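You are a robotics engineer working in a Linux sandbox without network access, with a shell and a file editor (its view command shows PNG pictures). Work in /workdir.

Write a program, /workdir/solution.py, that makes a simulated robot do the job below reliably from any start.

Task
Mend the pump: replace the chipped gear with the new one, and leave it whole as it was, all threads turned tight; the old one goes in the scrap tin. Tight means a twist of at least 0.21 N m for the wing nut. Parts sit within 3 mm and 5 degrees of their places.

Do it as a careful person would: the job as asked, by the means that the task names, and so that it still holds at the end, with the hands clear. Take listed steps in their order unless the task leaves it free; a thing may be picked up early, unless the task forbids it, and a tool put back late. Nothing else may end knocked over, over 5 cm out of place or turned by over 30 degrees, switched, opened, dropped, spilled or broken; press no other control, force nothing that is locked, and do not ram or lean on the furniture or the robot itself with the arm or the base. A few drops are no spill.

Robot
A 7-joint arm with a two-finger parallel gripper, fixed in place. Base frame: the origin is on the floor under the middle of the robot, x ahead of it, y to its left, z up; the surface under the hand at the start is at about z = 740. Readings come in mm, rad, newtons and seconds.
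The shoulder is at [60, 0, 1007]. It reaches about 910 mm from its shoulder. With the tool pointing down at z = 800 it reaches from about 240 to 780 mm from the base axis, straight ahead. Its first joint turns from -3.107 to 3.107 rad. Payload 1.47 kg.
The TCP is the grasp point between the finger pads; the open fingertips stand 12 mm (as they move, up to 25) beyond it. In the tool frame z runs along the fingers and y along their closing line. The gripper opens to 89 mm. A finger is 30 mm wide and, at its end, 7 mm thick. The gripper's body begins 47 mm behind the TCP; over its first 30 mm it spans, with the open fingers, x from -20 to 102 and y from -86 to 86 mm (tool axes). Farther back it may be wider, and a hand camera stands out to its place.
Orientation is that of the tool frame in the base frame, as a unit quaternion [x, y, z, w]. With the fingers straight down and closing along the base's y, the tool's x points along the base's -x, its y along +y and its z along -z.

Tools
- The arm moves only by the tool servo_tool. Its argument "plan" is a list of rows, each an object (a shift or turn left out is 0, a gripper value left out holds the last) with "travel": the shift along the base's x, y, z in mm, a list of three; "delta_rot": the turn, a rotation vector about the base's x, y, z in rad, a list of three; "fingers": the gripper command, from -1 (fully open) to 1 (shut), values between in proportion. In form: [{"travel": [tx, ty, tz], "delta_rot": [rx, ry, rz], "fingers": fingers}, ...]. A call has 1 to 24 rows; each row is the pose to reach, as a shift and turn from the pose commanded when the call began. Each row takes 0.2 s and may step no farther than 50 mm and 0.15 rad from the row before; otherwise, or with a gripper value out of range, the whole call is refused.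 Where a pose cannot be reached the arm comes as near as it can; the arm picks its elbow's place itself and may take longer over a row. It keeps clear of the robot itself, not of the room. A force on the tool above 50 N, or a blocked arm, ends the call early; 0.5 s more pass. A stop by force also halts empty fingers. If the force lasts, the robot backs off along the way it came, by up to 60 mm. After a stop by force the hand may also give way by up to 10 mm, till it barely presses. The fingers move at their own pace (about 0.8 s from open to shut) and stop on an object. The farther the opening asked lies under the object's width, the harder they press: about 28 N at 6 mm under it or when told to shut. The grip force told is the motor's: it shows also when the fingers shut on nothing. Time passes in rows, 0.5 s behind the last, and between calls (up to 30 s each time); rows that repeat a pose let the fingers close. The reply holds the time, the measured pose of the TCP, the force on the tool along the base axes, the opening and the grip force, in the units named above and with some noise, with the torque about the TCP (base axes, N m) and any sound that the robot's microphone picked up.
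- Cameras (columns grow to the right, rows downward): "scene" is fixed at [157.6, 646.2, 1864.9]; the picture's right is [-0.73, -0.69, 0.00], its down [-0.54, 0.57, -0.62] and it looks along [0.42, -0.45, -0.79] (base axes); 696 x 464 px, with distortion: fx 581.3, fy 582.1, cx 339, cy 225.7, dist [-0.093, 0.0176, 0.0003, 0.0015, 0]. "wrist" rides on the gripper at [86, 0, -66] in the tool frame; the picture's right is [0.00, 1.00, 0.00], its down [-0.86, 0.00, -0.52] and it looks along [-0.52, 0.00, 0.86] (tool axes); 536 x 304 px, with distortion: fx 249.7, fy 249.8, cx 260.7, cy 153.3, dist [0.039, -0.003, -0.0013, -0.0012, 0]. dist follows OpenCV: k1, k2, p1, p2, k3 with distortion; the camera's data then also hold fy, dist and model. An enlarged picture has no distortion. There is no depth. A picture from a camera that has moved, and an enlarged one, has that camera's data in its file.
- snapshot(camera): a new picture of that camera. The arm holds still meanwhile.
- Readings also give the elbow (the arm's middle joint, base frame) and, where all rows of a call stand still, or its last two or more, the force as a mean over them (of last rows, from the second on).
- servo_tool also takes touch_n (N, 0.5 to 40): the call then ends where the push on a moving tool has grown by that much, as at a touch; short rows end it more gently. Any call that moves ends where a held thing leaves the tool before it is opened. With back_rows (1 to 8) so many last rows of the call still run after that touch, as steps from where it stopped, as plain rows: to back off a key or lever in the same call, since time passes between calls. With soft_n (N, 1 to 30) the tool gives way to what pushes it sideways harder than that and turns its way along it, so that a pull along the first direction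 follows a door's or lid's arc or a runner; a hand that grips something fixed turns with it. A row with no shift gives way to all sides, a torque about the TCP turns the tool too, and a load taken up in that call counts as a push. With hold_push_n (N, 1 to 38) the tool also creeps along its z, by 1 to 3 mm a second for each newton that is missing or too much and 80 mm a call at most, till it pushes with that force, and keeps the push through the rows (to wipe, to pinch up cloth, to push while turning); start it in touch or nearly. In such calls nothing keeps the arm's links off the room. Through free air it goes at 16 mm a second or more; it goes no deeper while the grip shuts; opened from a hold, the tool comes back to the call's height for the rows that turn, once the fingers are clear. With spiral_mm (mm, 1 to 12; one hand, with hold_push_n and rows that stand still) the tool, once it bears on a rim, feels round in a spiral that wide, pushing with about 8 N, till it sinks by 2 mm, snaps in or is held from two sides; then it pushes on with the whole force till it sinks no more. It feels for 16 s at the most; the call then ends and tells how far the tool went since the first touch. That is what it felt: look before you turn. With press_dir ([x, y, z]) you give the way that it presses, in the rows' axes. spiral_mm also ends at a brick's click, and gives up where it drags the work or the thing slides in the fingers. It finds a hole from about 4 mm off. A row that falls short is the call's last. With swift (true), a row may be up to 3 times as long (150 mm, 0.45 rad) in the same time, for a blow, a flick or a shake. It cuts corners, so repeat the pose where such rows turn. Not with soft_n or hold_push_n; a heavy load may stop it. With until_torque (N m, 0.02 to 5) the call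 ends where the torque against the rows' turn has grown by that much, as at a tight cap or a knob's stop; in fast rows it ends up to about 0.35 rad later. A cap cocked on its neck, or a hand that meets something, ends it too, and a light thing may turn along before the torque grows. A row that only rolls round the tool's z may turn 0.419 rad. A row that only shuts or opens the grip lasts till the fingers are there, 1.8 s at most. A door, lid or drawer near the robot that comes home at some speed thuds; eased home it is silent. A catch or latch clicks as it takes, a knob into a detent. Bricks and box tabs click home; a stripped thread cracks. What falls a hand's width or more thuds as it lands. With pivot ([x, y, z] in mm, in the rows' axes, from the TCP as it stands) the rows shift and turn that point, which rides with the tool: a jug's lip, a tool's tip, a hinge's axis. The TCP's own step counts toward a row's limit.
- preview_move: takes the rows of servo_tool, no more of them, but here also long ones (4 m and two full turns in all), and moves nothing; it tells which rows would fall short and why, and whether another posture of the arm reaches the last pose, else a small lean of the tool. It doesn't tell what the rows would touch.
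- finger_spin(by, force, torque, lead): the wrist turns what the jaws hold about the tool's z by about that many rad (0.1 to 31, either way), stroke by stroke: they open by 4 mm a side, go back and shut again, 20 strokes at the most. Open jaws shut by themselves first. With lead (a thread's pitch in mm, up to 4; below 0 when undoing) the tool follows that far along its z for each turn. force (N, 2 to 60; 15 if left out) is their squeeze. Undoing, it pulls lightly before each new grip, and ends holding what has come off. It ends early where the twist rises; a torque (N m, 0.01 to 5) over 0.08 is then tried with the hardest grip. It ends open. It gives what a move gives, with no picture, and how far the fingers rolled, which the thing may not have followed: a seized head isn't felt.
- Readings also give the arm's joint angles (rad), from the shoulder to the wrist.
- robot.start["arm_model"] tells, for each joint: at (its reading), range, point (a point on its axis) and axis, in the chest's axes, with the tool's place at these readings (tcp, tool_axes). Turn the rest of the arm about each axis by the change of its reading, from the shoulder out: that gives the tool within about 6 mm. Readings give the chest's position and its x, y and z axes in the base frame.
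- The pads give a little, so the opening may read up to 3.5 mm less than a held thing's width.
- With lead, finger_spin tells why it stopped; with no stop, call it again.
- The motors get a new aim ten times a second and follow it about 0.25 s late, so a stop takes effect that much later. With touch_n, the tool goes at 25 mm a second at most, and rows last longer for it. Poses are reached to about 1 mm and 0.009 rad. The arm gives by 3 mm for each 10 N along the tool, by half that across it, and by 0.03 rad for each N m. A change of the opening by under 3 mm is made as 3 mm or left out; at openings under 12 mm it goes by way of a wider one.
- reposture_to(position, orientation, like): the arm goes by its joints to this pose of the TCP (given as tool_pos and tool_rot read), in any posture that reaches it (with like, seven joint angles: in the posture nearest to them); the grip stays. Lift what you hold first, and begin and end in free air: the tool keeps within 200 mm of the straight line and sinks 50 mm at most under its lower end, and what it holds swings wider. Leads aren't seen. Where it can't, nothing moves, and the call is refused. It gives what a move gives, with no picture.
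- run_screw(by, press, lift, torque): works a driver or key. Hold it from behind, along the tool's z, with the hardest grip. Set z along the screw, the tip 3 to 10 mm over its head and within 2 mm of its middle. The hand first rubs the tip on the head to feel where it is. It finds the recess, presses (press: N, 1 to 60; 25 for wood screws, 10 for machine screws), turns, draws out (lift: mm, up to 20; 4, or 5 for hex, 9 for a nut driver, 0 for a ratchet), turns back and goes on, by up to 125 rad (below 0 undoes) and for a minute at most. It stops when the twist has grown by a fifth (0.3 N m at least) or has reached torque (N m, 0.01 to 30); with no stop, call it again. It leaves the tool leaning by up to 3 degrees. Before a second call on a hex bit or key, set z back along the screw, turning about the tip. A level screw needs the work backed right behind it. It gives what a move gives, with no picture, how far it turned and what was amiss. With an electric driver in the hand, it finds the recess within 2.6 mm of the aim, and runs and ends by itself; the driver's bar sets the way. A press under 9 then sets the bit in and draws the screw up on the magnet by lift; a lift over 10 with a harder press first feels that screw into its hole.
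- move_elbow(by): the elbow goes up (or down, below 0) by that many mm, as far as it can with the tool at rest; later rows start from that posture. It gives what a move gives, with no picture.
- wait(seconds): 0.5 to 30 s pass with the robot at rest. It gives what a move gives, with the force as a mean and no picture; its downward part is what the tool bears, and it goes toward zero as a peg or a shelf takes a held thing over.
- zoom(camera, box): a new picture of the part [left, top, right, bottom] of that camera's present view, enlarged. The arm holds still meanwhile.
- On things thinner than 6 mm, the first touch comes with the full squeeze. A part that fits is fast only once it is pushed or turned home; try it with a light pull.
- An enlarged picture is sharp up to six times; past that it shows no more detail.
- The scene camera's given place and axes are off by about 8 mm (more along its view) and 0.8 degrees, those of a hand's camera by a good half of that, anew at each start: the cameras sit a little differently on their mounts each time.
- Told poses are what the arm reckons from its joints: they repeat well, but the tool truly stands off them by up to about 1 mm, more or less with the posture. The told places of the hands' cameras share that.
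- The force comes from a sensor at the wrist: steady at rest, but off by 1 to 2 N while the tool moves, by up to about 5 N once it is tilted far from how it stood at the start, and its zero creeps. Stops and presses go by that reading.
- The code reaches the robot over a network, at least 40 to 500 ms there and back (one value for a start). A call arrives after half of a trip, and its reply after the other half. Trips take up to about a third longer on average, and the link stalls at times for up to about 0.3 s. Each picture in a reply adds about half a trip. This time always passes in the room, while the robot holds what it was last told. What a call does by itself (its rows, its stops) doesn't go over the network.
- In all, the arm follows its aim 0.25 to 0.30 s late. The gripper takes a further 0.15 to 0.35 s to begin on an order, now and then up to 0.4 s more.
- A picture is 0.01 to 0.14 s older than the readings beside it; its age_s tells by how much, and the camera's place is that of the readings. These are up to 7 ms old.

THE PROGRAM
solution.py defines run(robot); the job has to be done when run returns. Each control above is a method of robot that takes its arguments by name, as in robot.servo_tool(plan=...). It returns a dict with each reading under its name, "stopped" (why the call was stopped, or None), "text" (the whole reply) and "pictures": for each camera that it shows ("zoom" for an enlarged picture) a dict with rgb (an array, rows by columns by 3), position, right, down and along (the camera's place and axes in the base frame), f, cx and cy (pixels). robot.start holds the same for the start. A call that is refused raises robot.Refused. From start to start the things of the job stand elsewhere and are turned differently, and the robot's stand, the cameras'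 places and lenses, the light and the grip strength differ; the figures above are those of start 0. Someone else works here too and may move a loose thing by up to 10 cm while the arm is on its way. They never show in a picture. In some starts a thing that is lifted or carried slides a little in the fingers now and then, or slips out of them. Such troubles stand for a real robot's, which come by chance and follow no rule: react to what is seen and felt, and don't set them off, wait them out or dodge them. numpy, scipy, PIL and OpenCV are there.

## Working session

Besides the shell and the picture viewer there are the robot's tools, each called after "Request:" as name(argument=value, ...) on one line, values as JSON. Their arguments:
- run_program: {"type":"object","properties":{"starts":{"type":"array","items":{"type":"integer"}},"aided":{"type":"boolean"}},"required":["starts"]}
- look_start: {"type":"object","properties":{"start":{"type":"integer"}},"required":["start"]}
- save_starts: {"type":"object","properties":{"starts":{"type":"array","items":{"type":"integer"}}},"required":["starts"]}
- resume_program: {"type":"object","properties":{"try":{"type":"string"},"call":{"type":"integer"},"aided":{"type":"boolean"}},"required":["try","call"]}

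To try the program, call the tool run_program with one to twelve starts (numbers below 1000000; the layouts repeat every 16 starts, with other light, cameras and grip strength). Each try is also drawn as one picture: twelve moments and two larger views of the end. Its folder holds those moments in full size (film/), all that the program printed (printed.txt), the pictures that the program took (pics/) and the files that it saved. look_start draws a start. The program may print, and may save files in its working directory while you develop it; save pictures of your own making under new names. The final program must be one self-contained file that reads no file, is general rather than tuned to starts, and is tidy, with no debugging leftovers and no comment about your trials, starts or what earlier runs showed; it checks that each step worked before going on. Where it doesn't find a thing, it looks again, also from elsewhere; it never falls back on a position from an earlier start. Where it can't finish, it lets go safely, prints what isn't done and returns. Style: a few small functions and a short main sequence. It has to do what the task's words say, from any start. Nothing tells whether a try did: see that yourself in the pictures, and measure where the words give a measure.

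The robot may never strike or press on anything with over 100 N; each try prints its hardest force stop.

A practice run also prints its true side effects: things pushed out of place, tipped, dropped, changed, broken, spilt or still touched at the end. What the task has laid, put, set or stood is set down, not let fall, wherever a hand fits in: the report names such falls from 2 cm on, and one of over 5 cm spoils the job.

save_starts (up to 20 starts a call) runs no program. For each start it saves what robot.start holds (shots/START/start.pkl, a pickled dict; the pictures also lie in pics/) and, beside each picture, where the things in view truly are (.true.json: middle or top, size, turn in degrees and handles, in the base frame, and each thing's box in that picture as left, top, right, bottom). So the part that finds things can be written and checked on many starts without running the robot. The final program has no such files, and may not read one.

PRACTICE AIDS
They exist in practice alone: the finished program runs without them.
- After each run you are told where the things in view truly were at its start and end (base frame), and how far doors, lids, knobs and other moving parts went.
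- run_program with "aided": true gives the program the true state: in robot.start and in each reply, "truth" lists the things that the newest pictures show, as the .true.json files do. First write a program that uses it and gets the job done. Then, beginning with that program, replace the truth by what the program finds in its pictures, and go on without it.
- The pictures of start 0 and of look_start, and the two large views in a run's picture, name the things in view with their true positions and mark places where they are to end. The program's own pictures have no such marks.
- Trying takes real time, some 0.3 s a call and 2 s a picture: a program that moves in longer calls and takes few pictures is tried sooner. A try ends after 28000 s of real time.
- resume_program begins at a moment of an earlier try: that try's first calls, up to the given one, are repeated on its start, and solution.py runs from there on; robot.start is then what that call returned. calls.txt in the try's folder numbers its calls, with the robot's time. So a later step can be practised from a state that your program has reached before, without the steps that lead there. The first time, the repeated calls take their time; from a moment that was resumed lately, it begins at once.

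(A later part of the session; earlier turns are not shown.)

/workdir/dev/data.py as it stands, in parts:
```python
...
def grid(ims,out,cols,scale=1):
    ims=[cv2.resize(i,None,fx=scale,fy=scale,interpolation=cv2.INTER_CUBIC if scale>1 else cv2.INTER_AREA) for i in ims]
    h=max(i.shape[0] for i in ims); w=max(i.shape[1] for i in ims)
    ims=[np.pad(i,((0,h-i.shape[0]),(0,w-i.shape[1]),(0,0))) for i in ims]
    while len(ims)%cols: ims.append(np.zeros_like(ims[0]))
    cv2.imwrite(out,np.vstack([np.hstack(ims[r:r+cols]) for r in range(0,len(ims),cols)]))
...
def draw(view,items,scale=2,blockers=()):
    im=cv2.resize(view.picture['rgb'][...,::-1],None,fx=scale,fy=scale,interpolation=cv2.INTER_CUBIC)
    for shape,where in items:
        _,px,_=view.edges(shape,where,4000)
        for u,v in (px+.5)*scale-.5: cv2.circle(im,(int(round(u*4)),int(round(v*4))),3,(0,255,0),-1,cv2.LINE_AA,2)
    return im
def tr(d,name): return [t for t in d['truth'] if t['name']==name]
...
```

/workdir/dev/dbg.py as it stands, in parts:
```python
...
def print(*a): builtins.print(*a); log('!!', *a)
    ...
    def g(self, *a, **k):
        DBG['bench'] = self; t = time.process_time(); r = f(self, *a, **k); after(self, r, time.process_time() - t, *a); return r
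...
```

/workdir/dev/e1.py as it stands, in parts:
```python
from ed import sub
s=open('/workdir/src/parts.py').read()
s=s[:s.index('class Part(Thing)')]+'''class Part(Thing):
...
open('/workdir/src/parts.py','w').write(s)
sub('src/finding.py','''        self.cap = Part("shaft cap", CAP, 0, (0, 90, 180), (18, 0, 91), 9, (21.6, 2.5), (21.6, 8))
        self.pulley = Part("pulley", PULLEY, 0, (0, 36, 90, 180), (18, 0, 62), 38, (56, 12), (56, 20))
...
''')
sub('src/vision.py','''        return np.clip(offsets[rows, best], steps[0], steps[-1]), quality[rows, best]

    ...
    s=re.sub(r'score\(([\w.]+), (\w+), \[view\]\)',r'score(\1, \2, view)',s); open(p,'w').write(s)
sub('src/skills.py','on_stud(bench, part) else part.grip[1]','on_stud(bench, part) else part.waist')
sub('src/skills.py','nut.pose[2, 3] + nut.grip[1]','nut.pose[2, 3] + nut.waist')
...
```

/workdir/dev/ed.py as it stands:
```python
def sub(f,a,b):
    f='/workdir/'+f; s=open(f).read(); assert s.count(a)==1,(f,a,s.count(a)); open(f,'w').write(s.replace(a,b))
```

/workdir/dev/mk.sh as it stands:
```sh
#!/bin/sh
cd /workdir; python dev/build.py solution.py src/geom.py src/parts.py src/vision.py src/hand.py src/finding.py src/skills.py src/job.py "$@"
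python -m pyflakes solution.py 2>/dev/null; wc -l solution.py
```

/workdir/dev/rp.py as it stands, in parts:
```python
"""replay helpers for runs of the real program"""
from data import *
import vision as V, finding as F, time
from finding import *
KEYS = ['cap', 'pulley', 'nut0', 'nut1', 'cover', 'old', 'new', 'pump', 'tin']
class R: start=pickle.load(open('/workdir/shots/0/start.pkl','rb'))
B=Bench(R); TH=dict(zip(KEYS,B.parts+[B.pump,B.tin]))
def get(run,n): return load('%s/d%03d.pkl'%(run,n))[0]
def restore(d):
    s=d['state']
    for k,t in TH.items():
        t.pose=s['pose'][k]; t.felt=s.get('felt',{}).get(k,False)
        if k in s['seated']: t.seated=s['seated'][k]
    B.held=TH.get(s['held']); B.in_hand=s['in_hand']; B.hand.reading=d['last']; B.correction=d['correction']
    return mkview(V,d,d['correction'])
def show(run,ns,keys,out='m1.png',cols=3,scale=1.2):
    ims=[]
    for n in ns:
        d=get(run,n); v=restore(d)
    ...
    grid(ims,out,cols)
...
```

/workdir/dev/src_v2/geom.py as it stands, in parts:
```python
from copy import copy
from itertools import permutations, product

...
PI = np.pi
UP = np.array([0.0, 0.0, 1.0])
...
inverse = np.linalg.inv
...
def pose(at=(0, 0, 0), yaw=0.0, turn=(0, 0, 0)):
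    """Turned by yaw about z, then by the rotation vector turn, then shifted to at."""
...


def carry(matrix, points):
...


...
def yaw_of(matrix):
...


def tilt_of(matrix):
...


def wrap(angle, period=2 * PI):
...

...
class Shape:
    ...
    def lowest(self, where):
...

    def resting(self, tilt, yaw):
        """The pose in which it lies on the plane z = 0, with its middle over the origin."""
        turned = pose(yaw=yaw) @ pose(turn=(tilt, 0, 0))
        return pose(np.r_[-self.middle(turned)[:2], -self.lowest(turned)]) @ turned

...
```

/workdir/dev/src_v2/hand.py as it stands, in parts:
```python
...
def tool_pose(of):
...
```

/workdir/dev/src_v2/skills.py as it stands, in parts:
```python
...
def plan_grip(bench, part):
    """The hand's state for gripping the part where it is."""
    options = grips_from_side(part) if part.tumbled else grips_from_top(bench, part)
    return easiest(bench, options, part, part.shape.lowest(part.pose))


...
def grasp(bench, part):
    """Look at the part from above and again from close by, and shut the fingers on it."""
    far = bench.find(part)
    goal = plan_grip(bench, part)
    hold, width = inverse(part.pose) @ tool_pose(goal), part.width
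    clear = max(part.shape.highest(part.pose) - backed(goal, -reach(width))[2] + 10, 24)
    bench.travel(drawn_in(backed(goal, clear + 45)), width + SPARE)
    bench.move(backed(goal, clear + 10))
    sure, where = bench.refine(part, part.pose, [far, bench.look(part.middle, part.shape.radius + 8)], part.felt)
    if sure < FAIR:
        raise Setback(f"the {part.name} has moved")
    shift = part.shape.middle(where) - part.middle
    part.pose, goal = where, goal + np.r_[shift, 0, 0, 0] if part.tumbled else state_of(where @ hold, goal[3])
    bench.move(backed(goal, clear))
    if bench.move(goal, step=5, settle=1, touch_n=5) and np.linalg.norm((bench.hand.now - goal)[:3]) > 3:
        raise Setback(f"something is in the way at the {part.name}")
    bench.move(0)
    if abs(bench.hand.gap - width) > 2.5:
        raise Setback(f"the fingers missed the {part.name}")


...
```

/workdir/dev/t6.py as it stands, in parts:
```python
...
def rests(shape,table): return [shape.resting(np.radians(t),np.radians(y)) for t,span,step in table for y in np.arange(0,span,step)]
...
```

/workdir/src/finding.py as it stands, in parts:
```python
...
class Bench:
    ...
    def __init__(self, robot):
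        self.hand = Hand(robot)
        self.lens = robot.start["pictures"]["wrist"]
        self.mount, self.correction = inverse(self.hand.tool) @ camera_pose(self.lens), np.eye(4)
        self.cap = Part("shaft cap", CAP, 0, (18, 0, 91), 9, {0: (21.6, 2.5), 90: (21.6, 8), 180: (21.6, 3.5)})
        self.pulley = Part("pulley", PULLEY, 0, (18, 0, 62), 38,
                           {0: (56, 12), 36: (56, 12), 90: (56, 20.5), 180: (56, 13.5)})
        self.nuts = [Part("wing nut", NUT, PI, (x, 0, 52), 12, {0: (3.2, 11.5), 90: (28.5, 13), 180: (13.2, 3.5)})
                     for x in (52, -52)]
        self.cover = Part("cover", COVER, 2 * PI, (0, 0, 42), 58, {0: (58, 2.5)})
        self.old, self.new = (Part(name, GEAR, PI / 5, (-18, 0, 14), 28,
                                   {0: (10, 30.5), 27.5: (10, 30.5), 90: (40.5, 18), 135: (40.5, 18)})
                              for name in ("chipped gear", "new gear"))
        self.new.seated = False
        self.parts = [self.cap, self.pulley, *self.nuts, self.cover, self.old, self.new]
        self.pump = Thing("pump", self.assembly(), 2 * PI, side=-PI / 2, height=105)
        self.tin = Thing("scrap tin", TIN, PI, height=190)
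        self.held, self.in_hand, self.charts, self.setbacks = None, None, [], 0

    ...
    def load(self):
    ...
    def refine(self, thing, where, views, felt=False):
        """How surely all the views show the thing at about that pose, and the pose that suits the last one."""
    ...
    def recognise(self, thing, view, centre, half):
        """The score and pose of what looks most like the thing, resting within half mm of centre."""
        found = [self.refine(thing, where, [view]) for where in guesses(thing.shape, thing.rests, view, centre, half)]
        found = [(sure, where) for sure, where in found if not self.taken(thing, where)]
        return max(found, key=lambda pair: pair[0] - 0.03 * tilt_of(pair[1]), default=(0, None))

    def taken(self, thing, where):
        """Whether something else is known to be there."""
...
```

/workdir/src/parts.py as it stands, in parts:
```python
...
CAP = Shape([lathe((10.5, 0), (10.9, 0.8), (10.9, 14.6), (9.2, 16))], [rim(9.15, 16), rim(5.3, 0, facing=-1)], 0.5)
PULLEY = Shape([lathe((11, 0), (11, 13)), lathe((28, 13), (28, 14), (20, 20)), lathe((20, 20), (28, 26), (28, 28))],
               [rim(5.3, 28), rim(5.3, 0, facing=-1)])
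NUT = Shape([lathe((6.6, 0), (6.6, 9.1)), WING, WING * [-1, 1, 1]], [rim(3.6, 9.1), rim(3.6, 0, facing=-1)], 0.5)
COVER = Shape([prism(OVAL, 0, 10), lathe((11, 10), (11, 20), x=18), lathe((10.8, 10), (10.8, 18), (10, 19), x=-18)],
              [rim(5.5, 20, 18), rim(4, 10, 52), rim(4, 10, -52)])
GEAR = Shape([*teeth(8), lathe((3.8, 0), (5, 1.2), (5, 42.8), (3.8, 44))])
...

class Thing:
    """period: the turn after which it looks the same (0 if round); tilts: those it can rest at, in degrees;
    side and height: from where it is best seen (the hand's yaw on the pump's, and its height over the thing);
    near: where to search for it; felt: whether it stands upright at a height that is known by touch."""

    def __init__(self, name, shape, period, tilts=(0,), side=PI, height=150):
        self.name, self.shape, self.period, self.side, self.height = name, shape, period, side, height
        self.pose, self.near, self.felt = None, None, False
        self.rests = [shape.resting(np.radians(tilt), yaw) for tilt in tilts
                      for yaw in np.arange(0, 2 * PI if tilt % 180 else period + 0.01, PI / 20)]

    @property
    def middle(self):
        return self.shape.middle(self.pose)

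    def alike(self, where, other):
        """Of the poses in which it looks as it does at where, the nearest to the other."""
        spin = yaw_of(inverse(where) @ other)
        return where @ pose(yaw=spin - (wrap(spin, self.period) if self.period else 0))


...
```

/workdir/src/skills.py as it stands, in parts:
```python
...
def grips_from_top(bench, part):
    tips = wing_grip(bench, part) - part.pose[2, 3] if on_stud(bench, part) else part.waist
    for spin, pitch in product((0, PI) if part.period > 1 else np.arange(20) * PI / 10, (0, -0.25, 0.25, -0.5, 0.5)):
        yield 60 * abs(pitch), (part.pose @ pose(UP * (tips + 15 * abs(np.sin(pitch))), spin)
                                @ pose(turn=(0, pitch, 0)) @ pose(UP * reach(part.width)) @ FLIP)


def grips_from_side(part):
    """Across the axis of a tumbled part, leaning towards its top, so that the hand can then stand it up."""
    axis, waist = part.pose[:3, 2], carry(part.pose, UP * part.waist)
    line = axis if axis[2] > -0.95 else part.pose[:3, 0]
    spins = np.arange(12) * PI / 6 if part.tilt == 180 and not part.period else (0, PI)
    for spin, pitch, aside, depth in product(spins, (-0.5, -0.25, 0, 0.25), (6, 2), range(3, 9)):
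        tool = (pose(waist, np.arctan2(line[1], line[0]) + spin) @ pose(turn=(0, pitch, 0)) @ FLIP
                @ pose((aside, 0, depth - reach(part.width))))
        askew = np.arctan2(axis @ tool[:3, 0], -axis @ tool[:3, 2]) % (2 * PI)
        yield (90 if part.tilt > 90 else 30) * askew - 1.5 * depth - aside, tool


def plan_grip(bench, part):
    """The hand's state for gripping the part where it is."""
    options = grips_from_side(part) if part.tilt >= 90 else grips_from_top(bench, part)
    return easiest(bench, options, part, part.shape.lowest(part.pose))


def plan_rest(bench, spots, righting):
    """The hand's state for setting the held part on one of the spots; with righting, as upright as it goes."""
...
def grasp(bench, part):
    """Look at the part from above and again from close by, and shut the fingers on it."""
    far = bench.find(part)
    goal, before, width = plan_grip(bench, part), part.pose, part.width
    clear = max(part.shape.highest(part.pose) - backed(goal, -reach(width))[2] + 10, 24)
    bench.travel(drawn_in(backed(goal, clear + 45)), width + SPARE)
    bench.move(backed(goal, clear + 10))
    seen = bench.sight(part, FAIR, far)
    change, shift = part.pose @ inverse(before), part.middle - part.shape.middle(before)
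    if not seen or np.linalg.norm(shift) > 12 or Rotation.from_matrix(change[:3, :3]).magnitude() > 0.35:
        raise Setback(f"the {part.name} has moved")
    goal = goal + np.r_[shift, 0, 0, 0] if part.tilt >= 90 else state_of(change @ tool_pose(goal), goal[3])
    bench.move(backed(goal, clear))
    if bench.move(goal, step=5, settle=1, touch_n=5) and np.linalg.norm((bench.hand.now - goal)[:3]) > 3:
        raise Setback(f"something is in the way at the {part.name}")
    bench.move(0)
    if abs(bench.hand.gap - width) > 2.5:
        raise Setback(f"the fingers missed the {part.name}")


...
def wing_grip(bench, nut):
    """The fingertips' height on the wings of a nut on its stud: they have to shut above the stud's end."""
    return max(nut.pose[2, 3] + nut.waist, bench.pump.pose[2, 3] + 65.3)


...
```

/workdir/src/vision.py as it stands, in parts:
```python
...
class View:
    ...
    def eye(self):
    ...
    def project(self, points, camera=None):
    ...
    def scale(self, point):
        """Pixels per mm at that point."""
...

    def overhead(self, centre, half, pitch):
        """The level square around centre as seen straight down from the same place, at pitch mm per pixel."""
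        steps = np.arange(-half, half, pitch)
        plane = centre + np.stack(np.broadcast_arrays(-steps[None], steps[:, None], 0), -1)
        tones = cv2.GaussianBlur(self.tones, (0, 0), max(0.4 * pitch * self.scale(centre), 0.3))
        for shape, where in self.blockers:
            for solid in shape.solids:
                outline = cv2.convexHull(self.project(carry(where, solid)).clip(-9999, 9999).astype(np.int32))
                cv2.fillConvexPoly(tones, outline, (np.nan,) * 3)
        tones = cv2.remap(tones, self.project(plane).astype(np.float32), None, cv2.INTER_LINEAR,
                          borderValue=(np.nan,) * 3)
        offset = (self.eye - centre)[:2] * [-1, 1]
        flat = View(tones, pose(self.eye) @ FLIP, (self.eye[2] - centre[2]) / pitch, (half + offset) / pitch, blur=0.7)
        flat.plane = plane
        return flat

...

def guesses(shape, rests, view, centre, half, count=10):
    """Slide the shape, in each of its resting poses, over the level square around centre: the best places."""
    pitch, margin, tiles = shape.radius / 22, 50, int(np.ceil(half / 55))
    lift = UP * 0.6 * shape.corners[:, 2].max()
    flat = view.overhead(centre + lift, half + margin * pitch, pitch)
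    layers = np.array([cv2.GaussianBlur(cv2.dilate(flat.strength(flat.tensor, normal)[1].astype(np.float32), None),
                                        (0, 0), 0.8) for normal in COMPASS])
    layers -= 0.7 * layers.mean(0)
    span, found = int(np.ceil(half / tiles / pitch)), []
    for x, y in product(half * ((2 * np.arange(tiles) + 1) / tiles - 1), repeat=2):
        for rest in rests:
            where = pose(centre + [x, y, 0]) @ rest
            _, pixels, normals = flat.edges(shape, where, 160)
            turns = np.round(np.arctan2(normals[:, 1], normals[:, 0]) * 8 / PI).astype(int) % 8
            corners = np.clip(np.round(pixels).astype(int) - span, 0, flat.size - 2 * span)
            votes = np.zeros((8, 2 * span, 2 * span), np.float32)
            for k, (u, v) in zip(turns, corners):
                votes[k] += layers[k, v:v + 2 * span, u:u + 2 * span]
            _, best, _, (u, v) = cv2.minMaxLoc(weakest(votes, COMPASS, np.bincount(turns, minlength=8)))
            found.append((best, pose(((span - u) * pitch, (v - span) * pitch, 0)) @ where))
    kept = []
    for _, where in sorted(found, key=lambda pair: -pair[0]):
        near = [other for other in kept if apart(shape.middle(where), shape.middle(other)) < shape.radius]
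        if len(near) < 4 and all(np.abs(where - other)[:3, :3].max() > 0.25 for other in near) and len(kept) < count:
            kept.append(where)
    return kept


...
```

```bash
cd /workdir/dev; export PYTHONDONTWRITEBYTECODE=1; cat > t9.py <<'E'
from rp import *
ims=[]
nut=TH['nut0']; nut.rests=[r@pose() for r in nut.rests]
for y in np.arange(0,2*PI,PI/20):
    t=pose(yaw=y)@pose(turn=(0,np.radians(46),0)); nut.rests.append(pose(np.r_[-NUT.middle(t)[:2],-NUT.lowest(t)])@t)
for n in (217,219,235):
    d=get('019_start65',n); v=restore(d); t=[t for t in tr(d,'wing nut') if t['centre'][2]<780][0]; print(t)
    s,w=B.recognise(nut,v,np.r_[t['centre'][:2],742.],40); print(s,np.degrees(tilt_of(w)),NUT.middle(w),NUT.lowest(w))
    c=v.project(NUT.middle(w)).astype(int)*3; r=int(25*v.scale(w[:3,3])*3)
    for it in ([],[(NUT,w)]):
        im=np.pad(draw(v,it,3),((r,r),(r,r),(0,0))); ims.append(cv2.resize(im[c[1]:c[1]+2*r,c[0]:c[0]+2*r],(400,400)))
grid(ims,'m1.png',4)
E
python t9.py
```

```text
{'name': 'wing nut', 'centre': [427.0, 380.0, 751.0], 'size': [30.0, 14.0, 18.0], 'yaw': 151.0, 'tilt': 46, 'foot_top_z': [732.0, 769.0]}
0.47802992839429753 42.64200202609337 [427.47288011 380.81169199 749.02993336] 737.9414904810177
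{'name': 'wing nut', 'centre': [427.0, 380.0, 751.0], 'size': [30.0, 14.0, 18.0], 'yaw': 151.0, 'tilt': 46, 'foot_top_z': [732.0, 769.0]}
0.258516097347711 46.39788063060941 [424.85595138 379.80744027 753.73443534] 742.7556271835718
{'name': 'wing nut', 'centre': [427.0, 380.0, 751.0], 'size': [30.0, 14.0, 18.0], 'yaw': 151.0, 'tilt': 46, 'foot_top_z': [732.0, 769.0]}
0.3354492752525477 46.794489463338216 [426.72133685 381.13501576 752.26119406] 741.2978169081529
```

View /workdir/dev/m1.png

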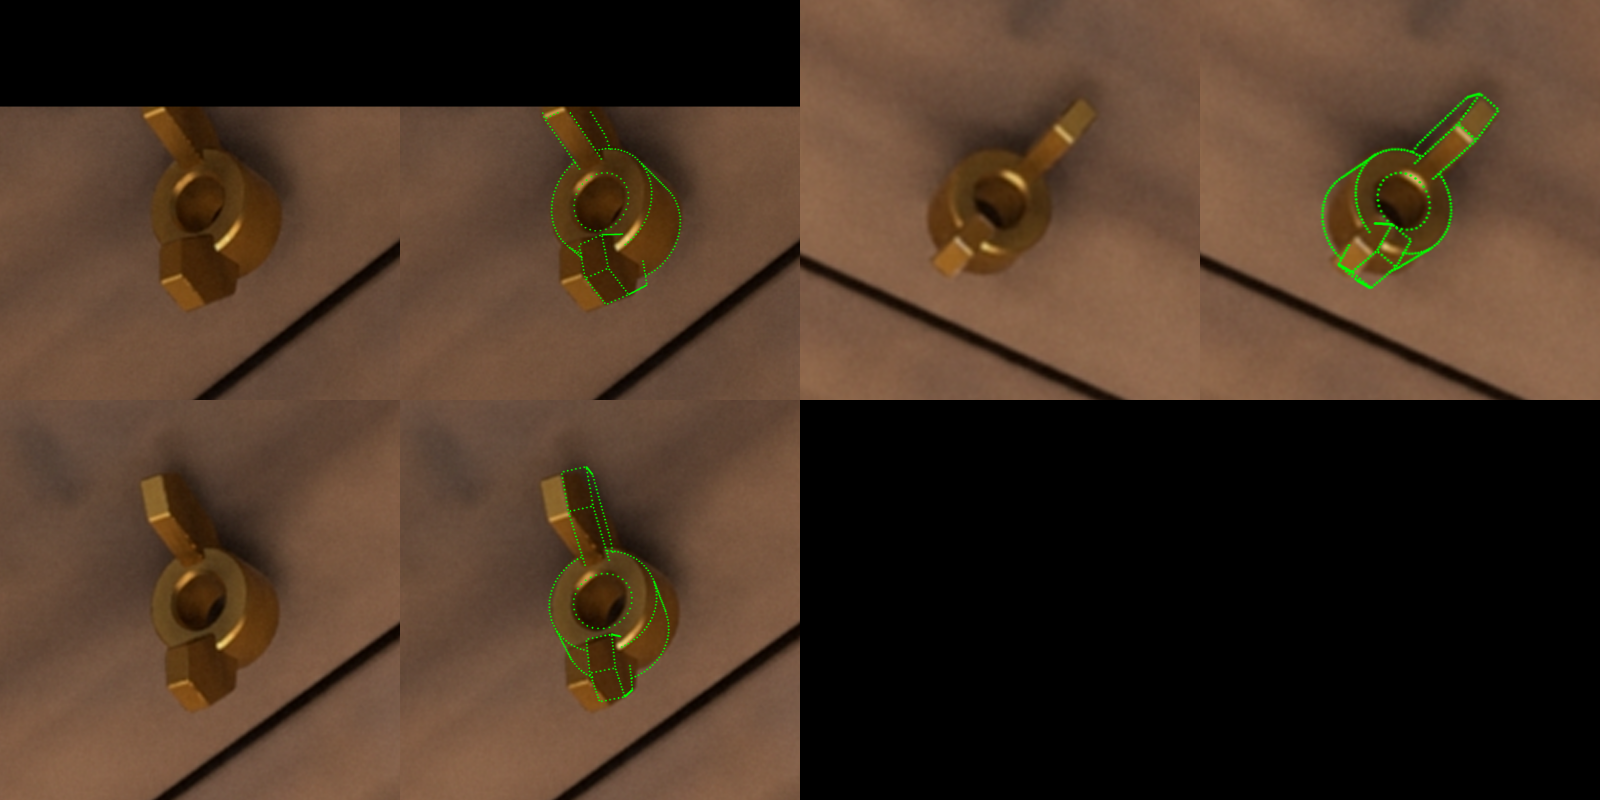

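```bash
cd /workdir/dev; export PYTHONDONTWRITEBYTECODE=1; cat > t9.py <<'E'
from rp import *
ims=[]
nut=TH['nut0']; nut.rests=[]
for y in np.arange(0,2*PI,PI/20):
  for sp in np.radians([30,45,60,75,90,105,120,135,150]):
    t=pose(yaw=y)@pose(turn=(np.radians(46),0,0))@pose(yaw=sp); nut.rests.append(pose(np.r_[-NUT.middle(t)[:2],-NUT.lowest(t)])@t)
for n in (217,219,235):
    d=get('019_start65',n); v=restore(d); t=[t for t in tr(d,'wing nut') if t['centre'][2]<780][0]
    s,w=B.recognise(nut,v,np.r_[t['centre'][:2],742.],40); print(s,np.degrees(tilt_of(w)),NUT.middle(w),NUT.lowest(w),np.degrees(np.arctan2(w[2,0],w[2,1])))
    c=v.project(NUT.middle(w)).astype(int)*3; r=int(25*v.scale(w[:3,3])*3)
    for it in ([(NUT,w)],):
        im=np.pad(draw(v,it,3),((r,r),(r,r),(0,0))); ims.append(cv2.resize(im[c[1]:c[1]+2*r,c[0]:c[0]+2*r],(400,400)))
grid(ims,'m1.png',3)
E
python t9.py
```

```text
0.5778586119261674 45.10505754273363 [427.09279017 380.74259658 750.52275644] 739.4950250744708 67.42362281865633
0.44619388389536213 46.75128286674724 [425.79628658 380.43869392 750.09021015] 739.1163877396838 67.30662051901713
0.5710580073211651 44.90642617466606 [426.8385591  380.45336634 750.66113057] 739.627508632418 67.5319690758268
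```

View /workdir/dev/m1.png

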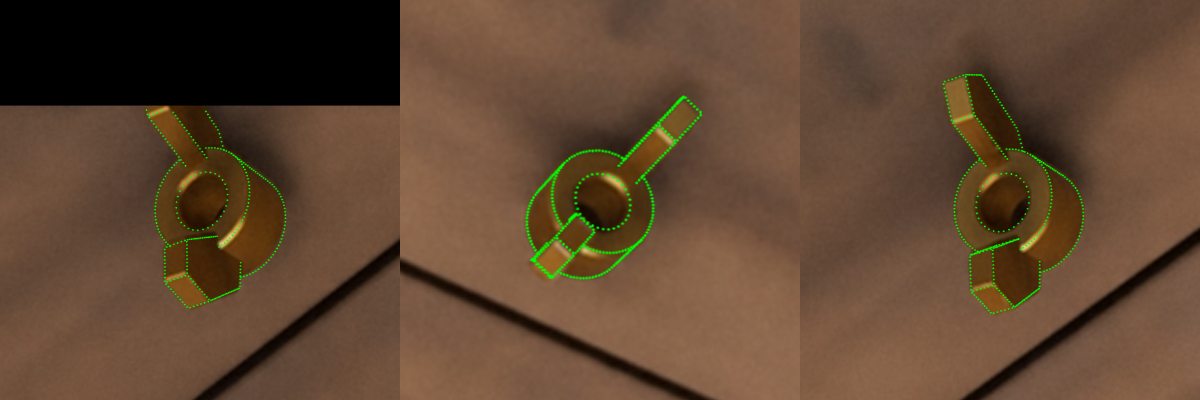

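```bash
cd /workdir/dev; export PYTHONDONTWRITEBYTECODE=1; cat > t16.py <<'E'
from rp import *
import collections
NAMES={'cap':'yellow shaft cap','pulley':'belt pulley','nut0':'wing nut','new':'new gear','old':'chipped gear','cover':'pump cover'}
def colour(v,shape,where):
    mask=np.zeros(v.size[::-1],np.uint8)
    for solid in shape.solids: cv2.fillConvexPoly(mask,cv2.convexHull(v.project(carry(where,solid)).clip(-9999,9999).astype(np.int32)),1)
    return np.median(v.tones[mask>0],axis=0) if mask.sum()>50 else None
for run in sys.argv[1:]:
    res=collections.defaultdict(list); D=load(run+'/d*.pkl'); bg=[]
    for d,e in zip(D,D[1:]):
        if not d['truth']: continue
        v=None
        for k,name in NAMES.items():
            w=e['state']['pose'][k]
            if w is None or d['state']['held'] or (d['state']['pose'][k] is not None and np.allclose(w,d['state']['pose'][k])): continue
            v=v or restore(d); th=TH[k]; px=v.project(th.shape.middle(w))
            if np.abs(px-v.size/2).max()>0.3*v.size.max() or v.scale(w[:3,3])*th.shape.radius<.15*v.size[0]: continue
            c=colour(v,th.shape,w)
            if c is None: continue
            ok=any(np.linalg.norm(th.shape.middle(w)-t['centre'])<16 for t in tr(d,name))
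            res[k,ok].append(c)
    print(run)
    for (k,ok),c in sorted(res.items()):
        c=np.array(c); print('  %-7s %-5s %3d first %s  min %s max %s'%(k,ok,len(c),c[0].round(2),c.min(0).round(2),c.max(0).round(2)))
E
python t16.py 019_start63 019_start64 019_start65 019_start66 018_start60 017_start1 017_start13
```

```text
019_start63
  cap     False   2 first [4.41 0.68 0.03]  min [ 4.41  0.32 -0.  ] max [4.53 0.68 0.03]
  cap     True    4 first [ 4.6   1.24 -0.48]  min [ 4.    1.24 -0.78] max [ 4.6   1.64 -0.46]
  cover   True    2 first [ 4.54  0.29 -0.  ]  min [ 4.38  0.29 -0.  ] max [4.54 0.31 0.  ]
  new     True    3 first [ 4.45  0.3  -0.01]  min [ 4.12  0.3  -0.01] max [ 4.45  0.33 -0.01]
  nut0    True    4 first [ 4.62  0.41 -0.02]  min [ 4.02  0.41 -0.27] max [ 4.62  1.03 -0.02]
  pulley  True    8 first [4.63 0.3  0.02]  min [3.87 0.3  0.01] max [4.63 0.48 0.02]
019_start64
  cap     True    5 first [ 4.43  1.39 -0.65]  min [ 4.19  1.13 -0.82] max [ 4.45  1.7  -0.45]
  cover   True    4 first [ 4.61  0.22 -0.01]  min [ 4.36  0.22 -0.01] max [ 4.61  0.24 -0.  ]
  new     True    3 first [ 4.44  0.23 -0.02]  min [ 4.23  0.23 -0.02] max [ 4.44  0.25 -0.01]
  nut0    True    6 first [ 4.55  0.6  -0.1 ]  min [ 3.99  0.6  -0.3 ] max [ 4.55  0.99 -0.1 ]
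  pulley  True   10 first [4.58 0.22 0.01]  min [3.75 0.21 0.  ] max [4.62 0.38 0.02]
019_start65
  cap     True    6 first [ 4.77  1.35 -0.55]  min [ 4.27  1.12 -0.68] max [ 4.81  1.6  -0.39]
  cover   True    2 first [4.77 0.32 0.03]  min [4.59 0.32 0.03] max [4.77 0.32 0.03]
  new     True    9 first [4.46 0.5  0.01]  min [4.23 0.27 0.01] max [5.04 0.5  0.03]
  nut0    True    4 first [ 4.85  0.59 -0.03]  min [ 4.21  0.59 -0.29] max [ 4.85  1.19 -0.03]
  pulley  True   13 first [4.92 0.33 0.05]  min [3.95 0.32 0.04] max [4.92 0.43 0.06]
019_start66
  cap     True    4 first [ 4.58  1.33 -0.61]  min [ 4.45  1.   -0.82] max [ 4.69  1.65 -0.37]
  cover   True    4 first [ 4.79  0.26 -0.03]  min [ 4.49  0.26 -0.03] max [ 4.79  0.29 -0.02]
  new     True    6 first [ 4.69  0.27 -0.04]  min [ 4.29  0.27 -0.04] max [ 4.69  0.42 -0.02]
  nut0    True    4 first [ 4.66  0.36 -0.05]  min [ 4.12  0.36 -0.31] max [ 4.66  1.01 -0.05]
  pulley  True   10 first [ 4.7   0.26 -0.01]  min [ 3.9   0.26 -0.02] max [ 4.78  0.44 -0.  ]
018_start60
  cap     True   15 first [ 4.66  1.43 -0.65]  min [ 4.23  1.11 -1.  ] max [ 4.66  1.92 -0.35]
  cover   True    4 first [ 4.6   0.32 -0.02]  min [ 4.54  0.32 -0.03] max [ 4.73  0.34 -0.02]
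  new     False   9 first [ 4.78  0.64 -0.06]  min [ 4.57  0.59 -0.07] max [ 4.88  0.73 -0.02]
  new     True    7 first [ 4.78  0.32 -0.03]  min [ 4.24  0.18 -0.03] max [4.78 0.5  0.02]
  nut0    True    8 first [ 4.79  0.4  -0.04]  min [ 4.26  0.4  -0.32] max [ 4.79  1.06 -0.04]
  pulley  True   14 first [ 4.75  0.32 -0.  ]  min [ 3.95  0.31 -0.01] max [4.75 0.45 0.  ]
017_start1
  cap     True    2 first [ 4.75  1.35 -0.59]  min [ 4.75  1.14 -0.59] max [ 4.77  1.35 -0.42]
  cover   True   23 first [4.85 0.3  0.01]  min [4.6  0.26 0.  ] max [5.28 0.31 0.02]
  new     True    3 first [4.53 0.47 0.  ]  min [4.53 0.32 0.  ] max [4.56 0.47 0.01]
  nut0    True    3 first [ 4.87  0.5  -0.03]  min [ 4.08  0.5  -0.3 ] max [ 4.87  1.17 -0.03]
  old     True   14 first [4.45 0.79 0.18]  min [4.11 0.68 0.16] max [4.45 0.79 0.18]
  pulley  True    5 first [4.89 0.3  0.03]  min [4.61 0.29 0.03] max [4.97 0.3  0.04]
017_start13
  cap     True    2 first [ 4.64  1.38 -0.57]  min [ 4.53  1.38 -0.61] max [ 4.64  1.42 -0.57]
  cover   True   18 first [ 4.69  0.34 -0.02]  min [ 4.5   0.31 -0.03] max [ 5.27  0.36 -0.01]
  new     True    1 first [ 4.68  0.39 -0.03]  min [ 4.68  0.39 -0.03] max [ 4.68  0.39 -0.03]
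  nut0    True    2 first [ 4.65  0.9  -0.18]  min [ 3.99  0.9  -0.27] max [ 4.65  1.07 -0.18]
  old     True    1 first [4.25 0.81 0.14]  min [4.25 0.81 0.14] max [4.25 0.81 0.14]
  pulley  True    5 first [4.85 0.35 0.01]  min [4.5  0.34 0.  ] max [4.85 0.35 0.01]
```

```bash
cd /workdir/dev; export PYTHONDONTWRITEBYTECODE=1; cat > e2.py <<'E'
from ed import sub
s=open('/workdir/src/parts.py').read()
s=s[:s.index('class Thing:')]+'''# A way to lie: tilted by that many degrees, after one of the spins about its own axis. The fingers then take it at
# the waist, that high over its foot, where it is that wide.
Rest = namedtuple("Rest", "tilt width waist spins", defaults=[0, 0, (0,)])
CAP_RESTS = [Rest(0, 21.6, 2.5), Rest(90, 21.6, 8), Rest(180, 21.6, 3.5)]
PULLEY_RESTS = [Rest(0, 56, 12), Rest(36, 56, 12), Rest(90, 56, 20.5), Rest(180, 56, 13.5)]
NUT_RESTS = [Rest(0, 3.2, 11.5), Rest(46, 14, 5.5, (67, -67)), Rest(90, 28.5, 13, (20, -20)), Rest(180, 13.5, 3.5)]
GEAR_RESTS = [Rest(0, 10, 30.5), Rest(27.5, 10, 30.5), Rest(90, 41, 18), Rest(135, 41, 18)]


class Thing:
    """period: the turn after which it looks the same (0 if round); side and height: from where it is best seen
    (the hand's yaw on the pump's, and its height over the thing); yellow: how yellow it looks at least;
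    near: where to search for it; felt: whether it stands upright at a height that is known by touch."""

    def __init__(self, name, shape, period, rests=(Rest(0),), side=PI, height=150, yellow=-1):
        self.name, self.shape, self.period, self.rests = name, shape, period, rests
        self.side, self.height, self.yellow = side, height, yellow
        self.pose, self.near, self.felt = None, None, False
        self.lyings = [shape.resting(*np.radians([rest.tilt, spin]), yaw) for rest in rests for spin in rest.spins
                       for yaw in np.arange(0, 2 * PI if rest.tilt % 180 else period + 0.01, PI / 20)]

    @property
    def middle(self):
        return self.shape.middle(self.pose)

    def alike(self, where, other):
        """Of the poses in which it looks as it does at where, the nearest to the other."""
        spin = yaw_of(inverse(where) @ other)
        return where @ pose(yaw=spin - (wrap(spin, self.period) if self.period else 0))


class Part(Thing):
    """seat: its place on the pump; slide: how far it must rise from there to be free."""

    def __init__(self, name, shape, period, rests, seat, slide, yellow=-1):
        super().__init__(name, shape, period, rests, side=PI * (seat[0] >= 0), yellow=yellow)
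        self.seat, self.slide, self.seated = pose(seat), slide, True

    @property
    def rest(self):
        return min(self.rests, key=lambda rest: abs(np.radians(rest.tilt) - tilt_of(self.pose)))

    @property
    def width(self):
        return self.rest.width

    @property
    def tumbled(self):
        return self.rest.tilt > 40

    def reversed(self, where):
        """The pose in which it would look much the same, end for end, or None if it can't rest so."""
        waists = [rest.waist for rest in self.rests if rest.tilt == 90]
        if waists and any(abs(np.radians(180 - rest.tilt) - tilt_of(where)) < 0.2 for rest in self.rests):
            return where @ pose(UP * 2 * waists[0], turn=(PI, 0, 0))
        return None
'''
open('/workdir/src/parts.py','w').write(s)
s=open('/workdir/src/finding.py').read()
a,b=s.index('        self.cap = Part'),s.index('        self.new.seated = False')
s=s[:a]+'''        self.cap = Part("shaft cap", CAP, 0, CAP_RESTS, (18, 0, 91), 9, yellow=0.2)
        self.pulley = Part("pulley", PULLEY, 0, PULLEY_RESTS, (18, 0, 62), 38)
        self.nuts = [Part("wing nut", NUT, PI, NUT_RESTS, (x, 0, 52), 12, yellow=0.09) for x in (52, -52)]
        self.cover = Part("cover", COVER, 2 * PI, [Rest(0, 58, 2.5)], (0, 0, 42), 58)
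        self.old = Part("chipped gear", GEAR, PI / 5, GEAR_RESTS, (-18, 0, 14), 28)
        self.new = Part("new gear", GEAR, PI / 5, GEAR_RESTS, (-18, 0, 14), 28)
'''+s[b:]
open('/workdir/src/finding.py','w').write(s)
sub('src/finding.py','''        found = [self.refine(thing, where, [view]) for where in guesses(thing.shape, thing.rests, view, centre, half)]
        found = [(sure, where) for sure, where in found if not self.taken(thing, where)]
''','''        found = [self.refine(thing, where, [view]) for where in guesses(thing.shape, thing.lyings, view, centre, half)]
        found = [(sure, where) for sure, where in found
                 if view.yellowness(thing.shape, where) > thing.yellow and not self.taken(thing, where)]
''')
sub('src/geom.py','from copy import copy\n','from collections import namedtuple\nfrom copy import copy\n')
sub('src/geom.py','''    def resting(self, tilt, yaw):''','''    def resting(self, tilt, spin, yaw):''')
sub('src/geom.py','''pose(yaw=yaw) @ pose(turn=(tilt, 0, 0))''','''pose(yaw=yaw) @ pose(yaw=spin, turn=(tilt, 0, 0))''')
sub('src/vision.py','''        for shape, where in self.blockers:
            for solid in shape.solids:
                outline = cv2.convexHull(self.project(carry(where, solid)).clip(-9999, 9999).astype(np.int32))
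                cv2.fillConvexPoly(tones, outline, (np.nan,) * 3)
''','''        tones[self.covered(self.blockers)] = np.nan
''')
sub('src/vision.py','''    def overhead(self''','''    def covered(self, things):
        """The pixels that those shapes cover."""
        mask = np.zeros(self.size[::-1], np.uint8)
        for corners in [carry(where, solid) for shape, where in things for solid in shape.solids]:
            cv2.fillConvexPoly(mask, cv2.convexHull(self.project(corners).clip(-9999, 9999).astype(np.int32)), 1)
        return mask > 0

    def yellowness(self, shape, where):
        return -np.median(np.append(self.tones[self.covered([(shape, where)]) & ~self.covered(self.blockers), 2], 0))

    def overhead(self''')
sub('src/vision.py','def guesses(shape, rests, view','def guesses(shape, lyings, view')
sub('src/vision.py','''        for rest in rests:
            where = pose(centre + [x, y, 0]) @ rest''','''        for lying in lyings:
            where = pose(centre + [x, y, 0]) @ lying''')
sub('src/skills.py','else part.waist','else part.rest.waist')
sub('src/skills.py','nut.waist','nut.rest.waist')
sub('src/skills.py','UP * part.waist','UP * part.rest.waist')
sub('src/skills.py','part.tilt == 180','part.rest.tilt == 180')
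sub('src/skills.py','part.tilt > 90','part.rest.tilt > 90')
sub('src/skills.py','(part) if part.tilt >= 90 else','(part) if part.tumbled else')
sub('src/skills.py','if part.tilt >= 90 else state_of','if part.tumbled else state_of')
E
python e2.py; cat > t9.py <<'E'
from rp import *
from skills import *
for run,k,ns in (('019_start65','nut0',(217,219,235,210)),('019_start63','cap',(23,26,62,72,76))):
  for n in ns:
    d=get(run,n); v=restore(d); th=TH[k]; c=v.overhead(np.array([600,100,748.]),10,5) and None
    ray=v.camera[:3,:3]@np.r_[(v.size/2-v.middle)/v.focus,1]; c=v.eye+ray*(755-v.eye[2])/ray[2]; c[2]=745
    t=time.process_time(); s,w=B.recognise(th,v,c,40); print(n,round(s,2),'%.1fs'%(time.process_time()-t),w is not None and (np.degrees(tilt_of(w)).round(),v.yellowness(th.shape,w)))
    if s>.4:
        th.pose=w; g=plan_grip(B,th); print('   ',g.round(2),(inverse(tool_pose(g))@w)[:3,2:].round(2).T)
        B.held,B.in_hand=th,inverse(tool_pose(g))@w; r=plan_rest(B,[np.array([450,200,748.])],True); print('   rest',r.round(2),np.degrees(tilt_of(tool_pose(r)@B.in_hand))); B.held=None
E
python t9.py
```

```text
217 0.56 0.8s (np.float64(45.0), np.float64(0.24119186401367188))
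    [ 4.1800e+02  3.8073e+02  7.6969e+02  3.0000e-02  1.0000e-02 -2.5000e-01] [[ 0.52 -0.   -0.86]
 [-8.84  0.   27.21]]
   rest [ 4.5001e+02  1.9666e+02  7.7873e+02 -4.7100e+00 -4.0000e-02 -0.0000e+00] 28.647889756598392
219 0.43 0.5s (np.float64(47.0), np.float64(0.21562500298023224))
    [4.2195e+02 3.8006e+02 7.6632e+02 3.0000e-02 0.0000e+00 0.0000e+00] [[  0.73   0.    -0.69]
 [-10.     0.    21.27]]
   rest [ 4.5001e+02  1.9677e+02  7.7422e+02 -4.7100e+00 -1.0000e-02 -0.0000e+00] 45.83662361052346
235 0.57 0.8s (np.float64(45.0), np.float64(0.22152061760425568))
    [ 4.1782e+02  3.8026e+02  7.6893e+02  3.0000e-02  1.0000e-02 -2.5000e-01] [[ 0.51 -0.   -0.86]
 [-8.8   0.   27.24]]
   rest [ 4.5001e+02  1.9644e+02  7.7868e+02 -4.7100e+00 -3.0000e-02 -0.0000e+00] 28.647889756599284
210 0.6 0.8s (np.float64(178.0), np.float64(0.27384263277053833))
    [ 6.7438e+02  8.0500e+00  7.8160e+02 -1.4300e+00 -5.0000e-01 -7.0000e-02] [[ 0.5  -0.02  0.87]
 [-7.75  0.07 17.44]]
   rest [ 4.5965e+02  1.8274e+02  7.7872e+02 -1.0700e+00  8.9000e-01  4.9000e-01] 91.67324722100024
23 0.66 0.3s (np.float64(89.0), np.float64(0.6630340814590454))
    [ 4.9404e+02  4.8941e+02  7.7896e+02 -1.7400e+00 -2.5000e-01  4.0000e-02] [[  0.97  -0.    -0.26]
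 [-13.73   0.    22.55]]
   rest [ 4.4139e+02  2.1474e+02  7.7152e+02 -4.1800e+00 -1.0500e+00 -6.1000e-01] 5.7295779513823675
26 0.86 0.3s (np.float64(0.0), np.float64(0.2725227475166321))
    [520.66 440.35 777.6   -1.61   0.     0.  ] [[ 0.  0. -1.]
 [ 0.  0. 28.]]
   rest [450.   200.   776.    -1.57   0.     0.  ] 1.2074182697257333e-06
62 0 0.5s False
72 0 0.6s False
76 0 0.5s False
```

```bash
cd /workdir/dev; export PYTHONDONTWRITEBYTECODE=1; cat > e3.py <<'E'
from ed import sub
sub('src/finding.py','9, yellow=0.2)','9, yellow=True)')
sub('src/finding.py','12, yellow=0.09)','12, yellow=True)')
sub('src/finding.py','''                 if view.yellowness(thing.shape, where) > thing.yellow and not self.taken(thing, where)]''','''                 if (not thing.yellow or view.is_yellow(thing.shape, where)) and not self.taken(thing, where)]''')
sub('src/vision.py','''    def yellowness(self, shape, where):
        return -np.median(np.append(self.tones[self.covered([(shape, where)]) & ~self.covered(self.blockers), 2], 0))
''','''    def is_yellow(self, shape, where):
        shown = self.covered([(shape, where)]) & ~self.covered(self.blockers)
        return (self.tones[shown, 2] < -0.1).sum() > 0.4 * shown.sum()
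''')
sub('src/parts.py','height=150, yellow=-1)','height=150, yellow=False)')
sub('src/parts.py','slide, yellow=-1)','slide, yellow=False)')
sub('src/parts.py','yellow: how yellow it looks at least;','yellow: whether its colour tells it;')
E
python e3.py; sed -i 's/v.yellowness/v.is_yellow/; s/450,200,748/480,80,748/' t9.py; python t9.py | grep -v '^ *\[' ; cd ..; dev/mk.sh dev/dbg.py
```

```text
217 0.56 0.7s (np.float64(45.0), np.True_)
   rest [ 4.8326e+02  7.4380e+01  7.7808e+02 -1.0500e+00  4.7000e-01  2.7000e-01] 0.0
219 0.43 0.5s (np.float64(47.0), np.True_)
   rest [ 4.8432e+02  7.2550e+01  7.7691e+02 -1.0500e+00  7.0000e-01  4.1000e-01] 0.0
235 0.57 0.8s (np.float64(45.0), np.True_)
   rest [ 4.8315e+02  7.4570e+01  7.7808e+02 -1.0500e+00  4.6000e-01  2.7000e-01] 1.2074182697257333e-06
210 0.6 0.7s (np.float64(178.0), np.True_)
   rest [ 4.7973e+02  5.7440e+01  7.7343e+02 -1.5900e+00  1.2200e+00 -2.0000e-02] 80.21409131838959
23 0.66 0.3s (np.float64(89.0), np.True_)
   rest [ 4.7139e+02  9.4740e+01  7.7152e+02 -4.1800e+00 -1.0500e+00 -6.1000e-01] 5.729577951382431
26 0.86 0.3s (np.float64(0.0), np.True_)
   rest [480.    80.   776.    -1.57   0.     0.  ] 0.0
62 0 0.5s False
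72 0 0.5s False
76 0 0.5s False
1329 solution.py
```

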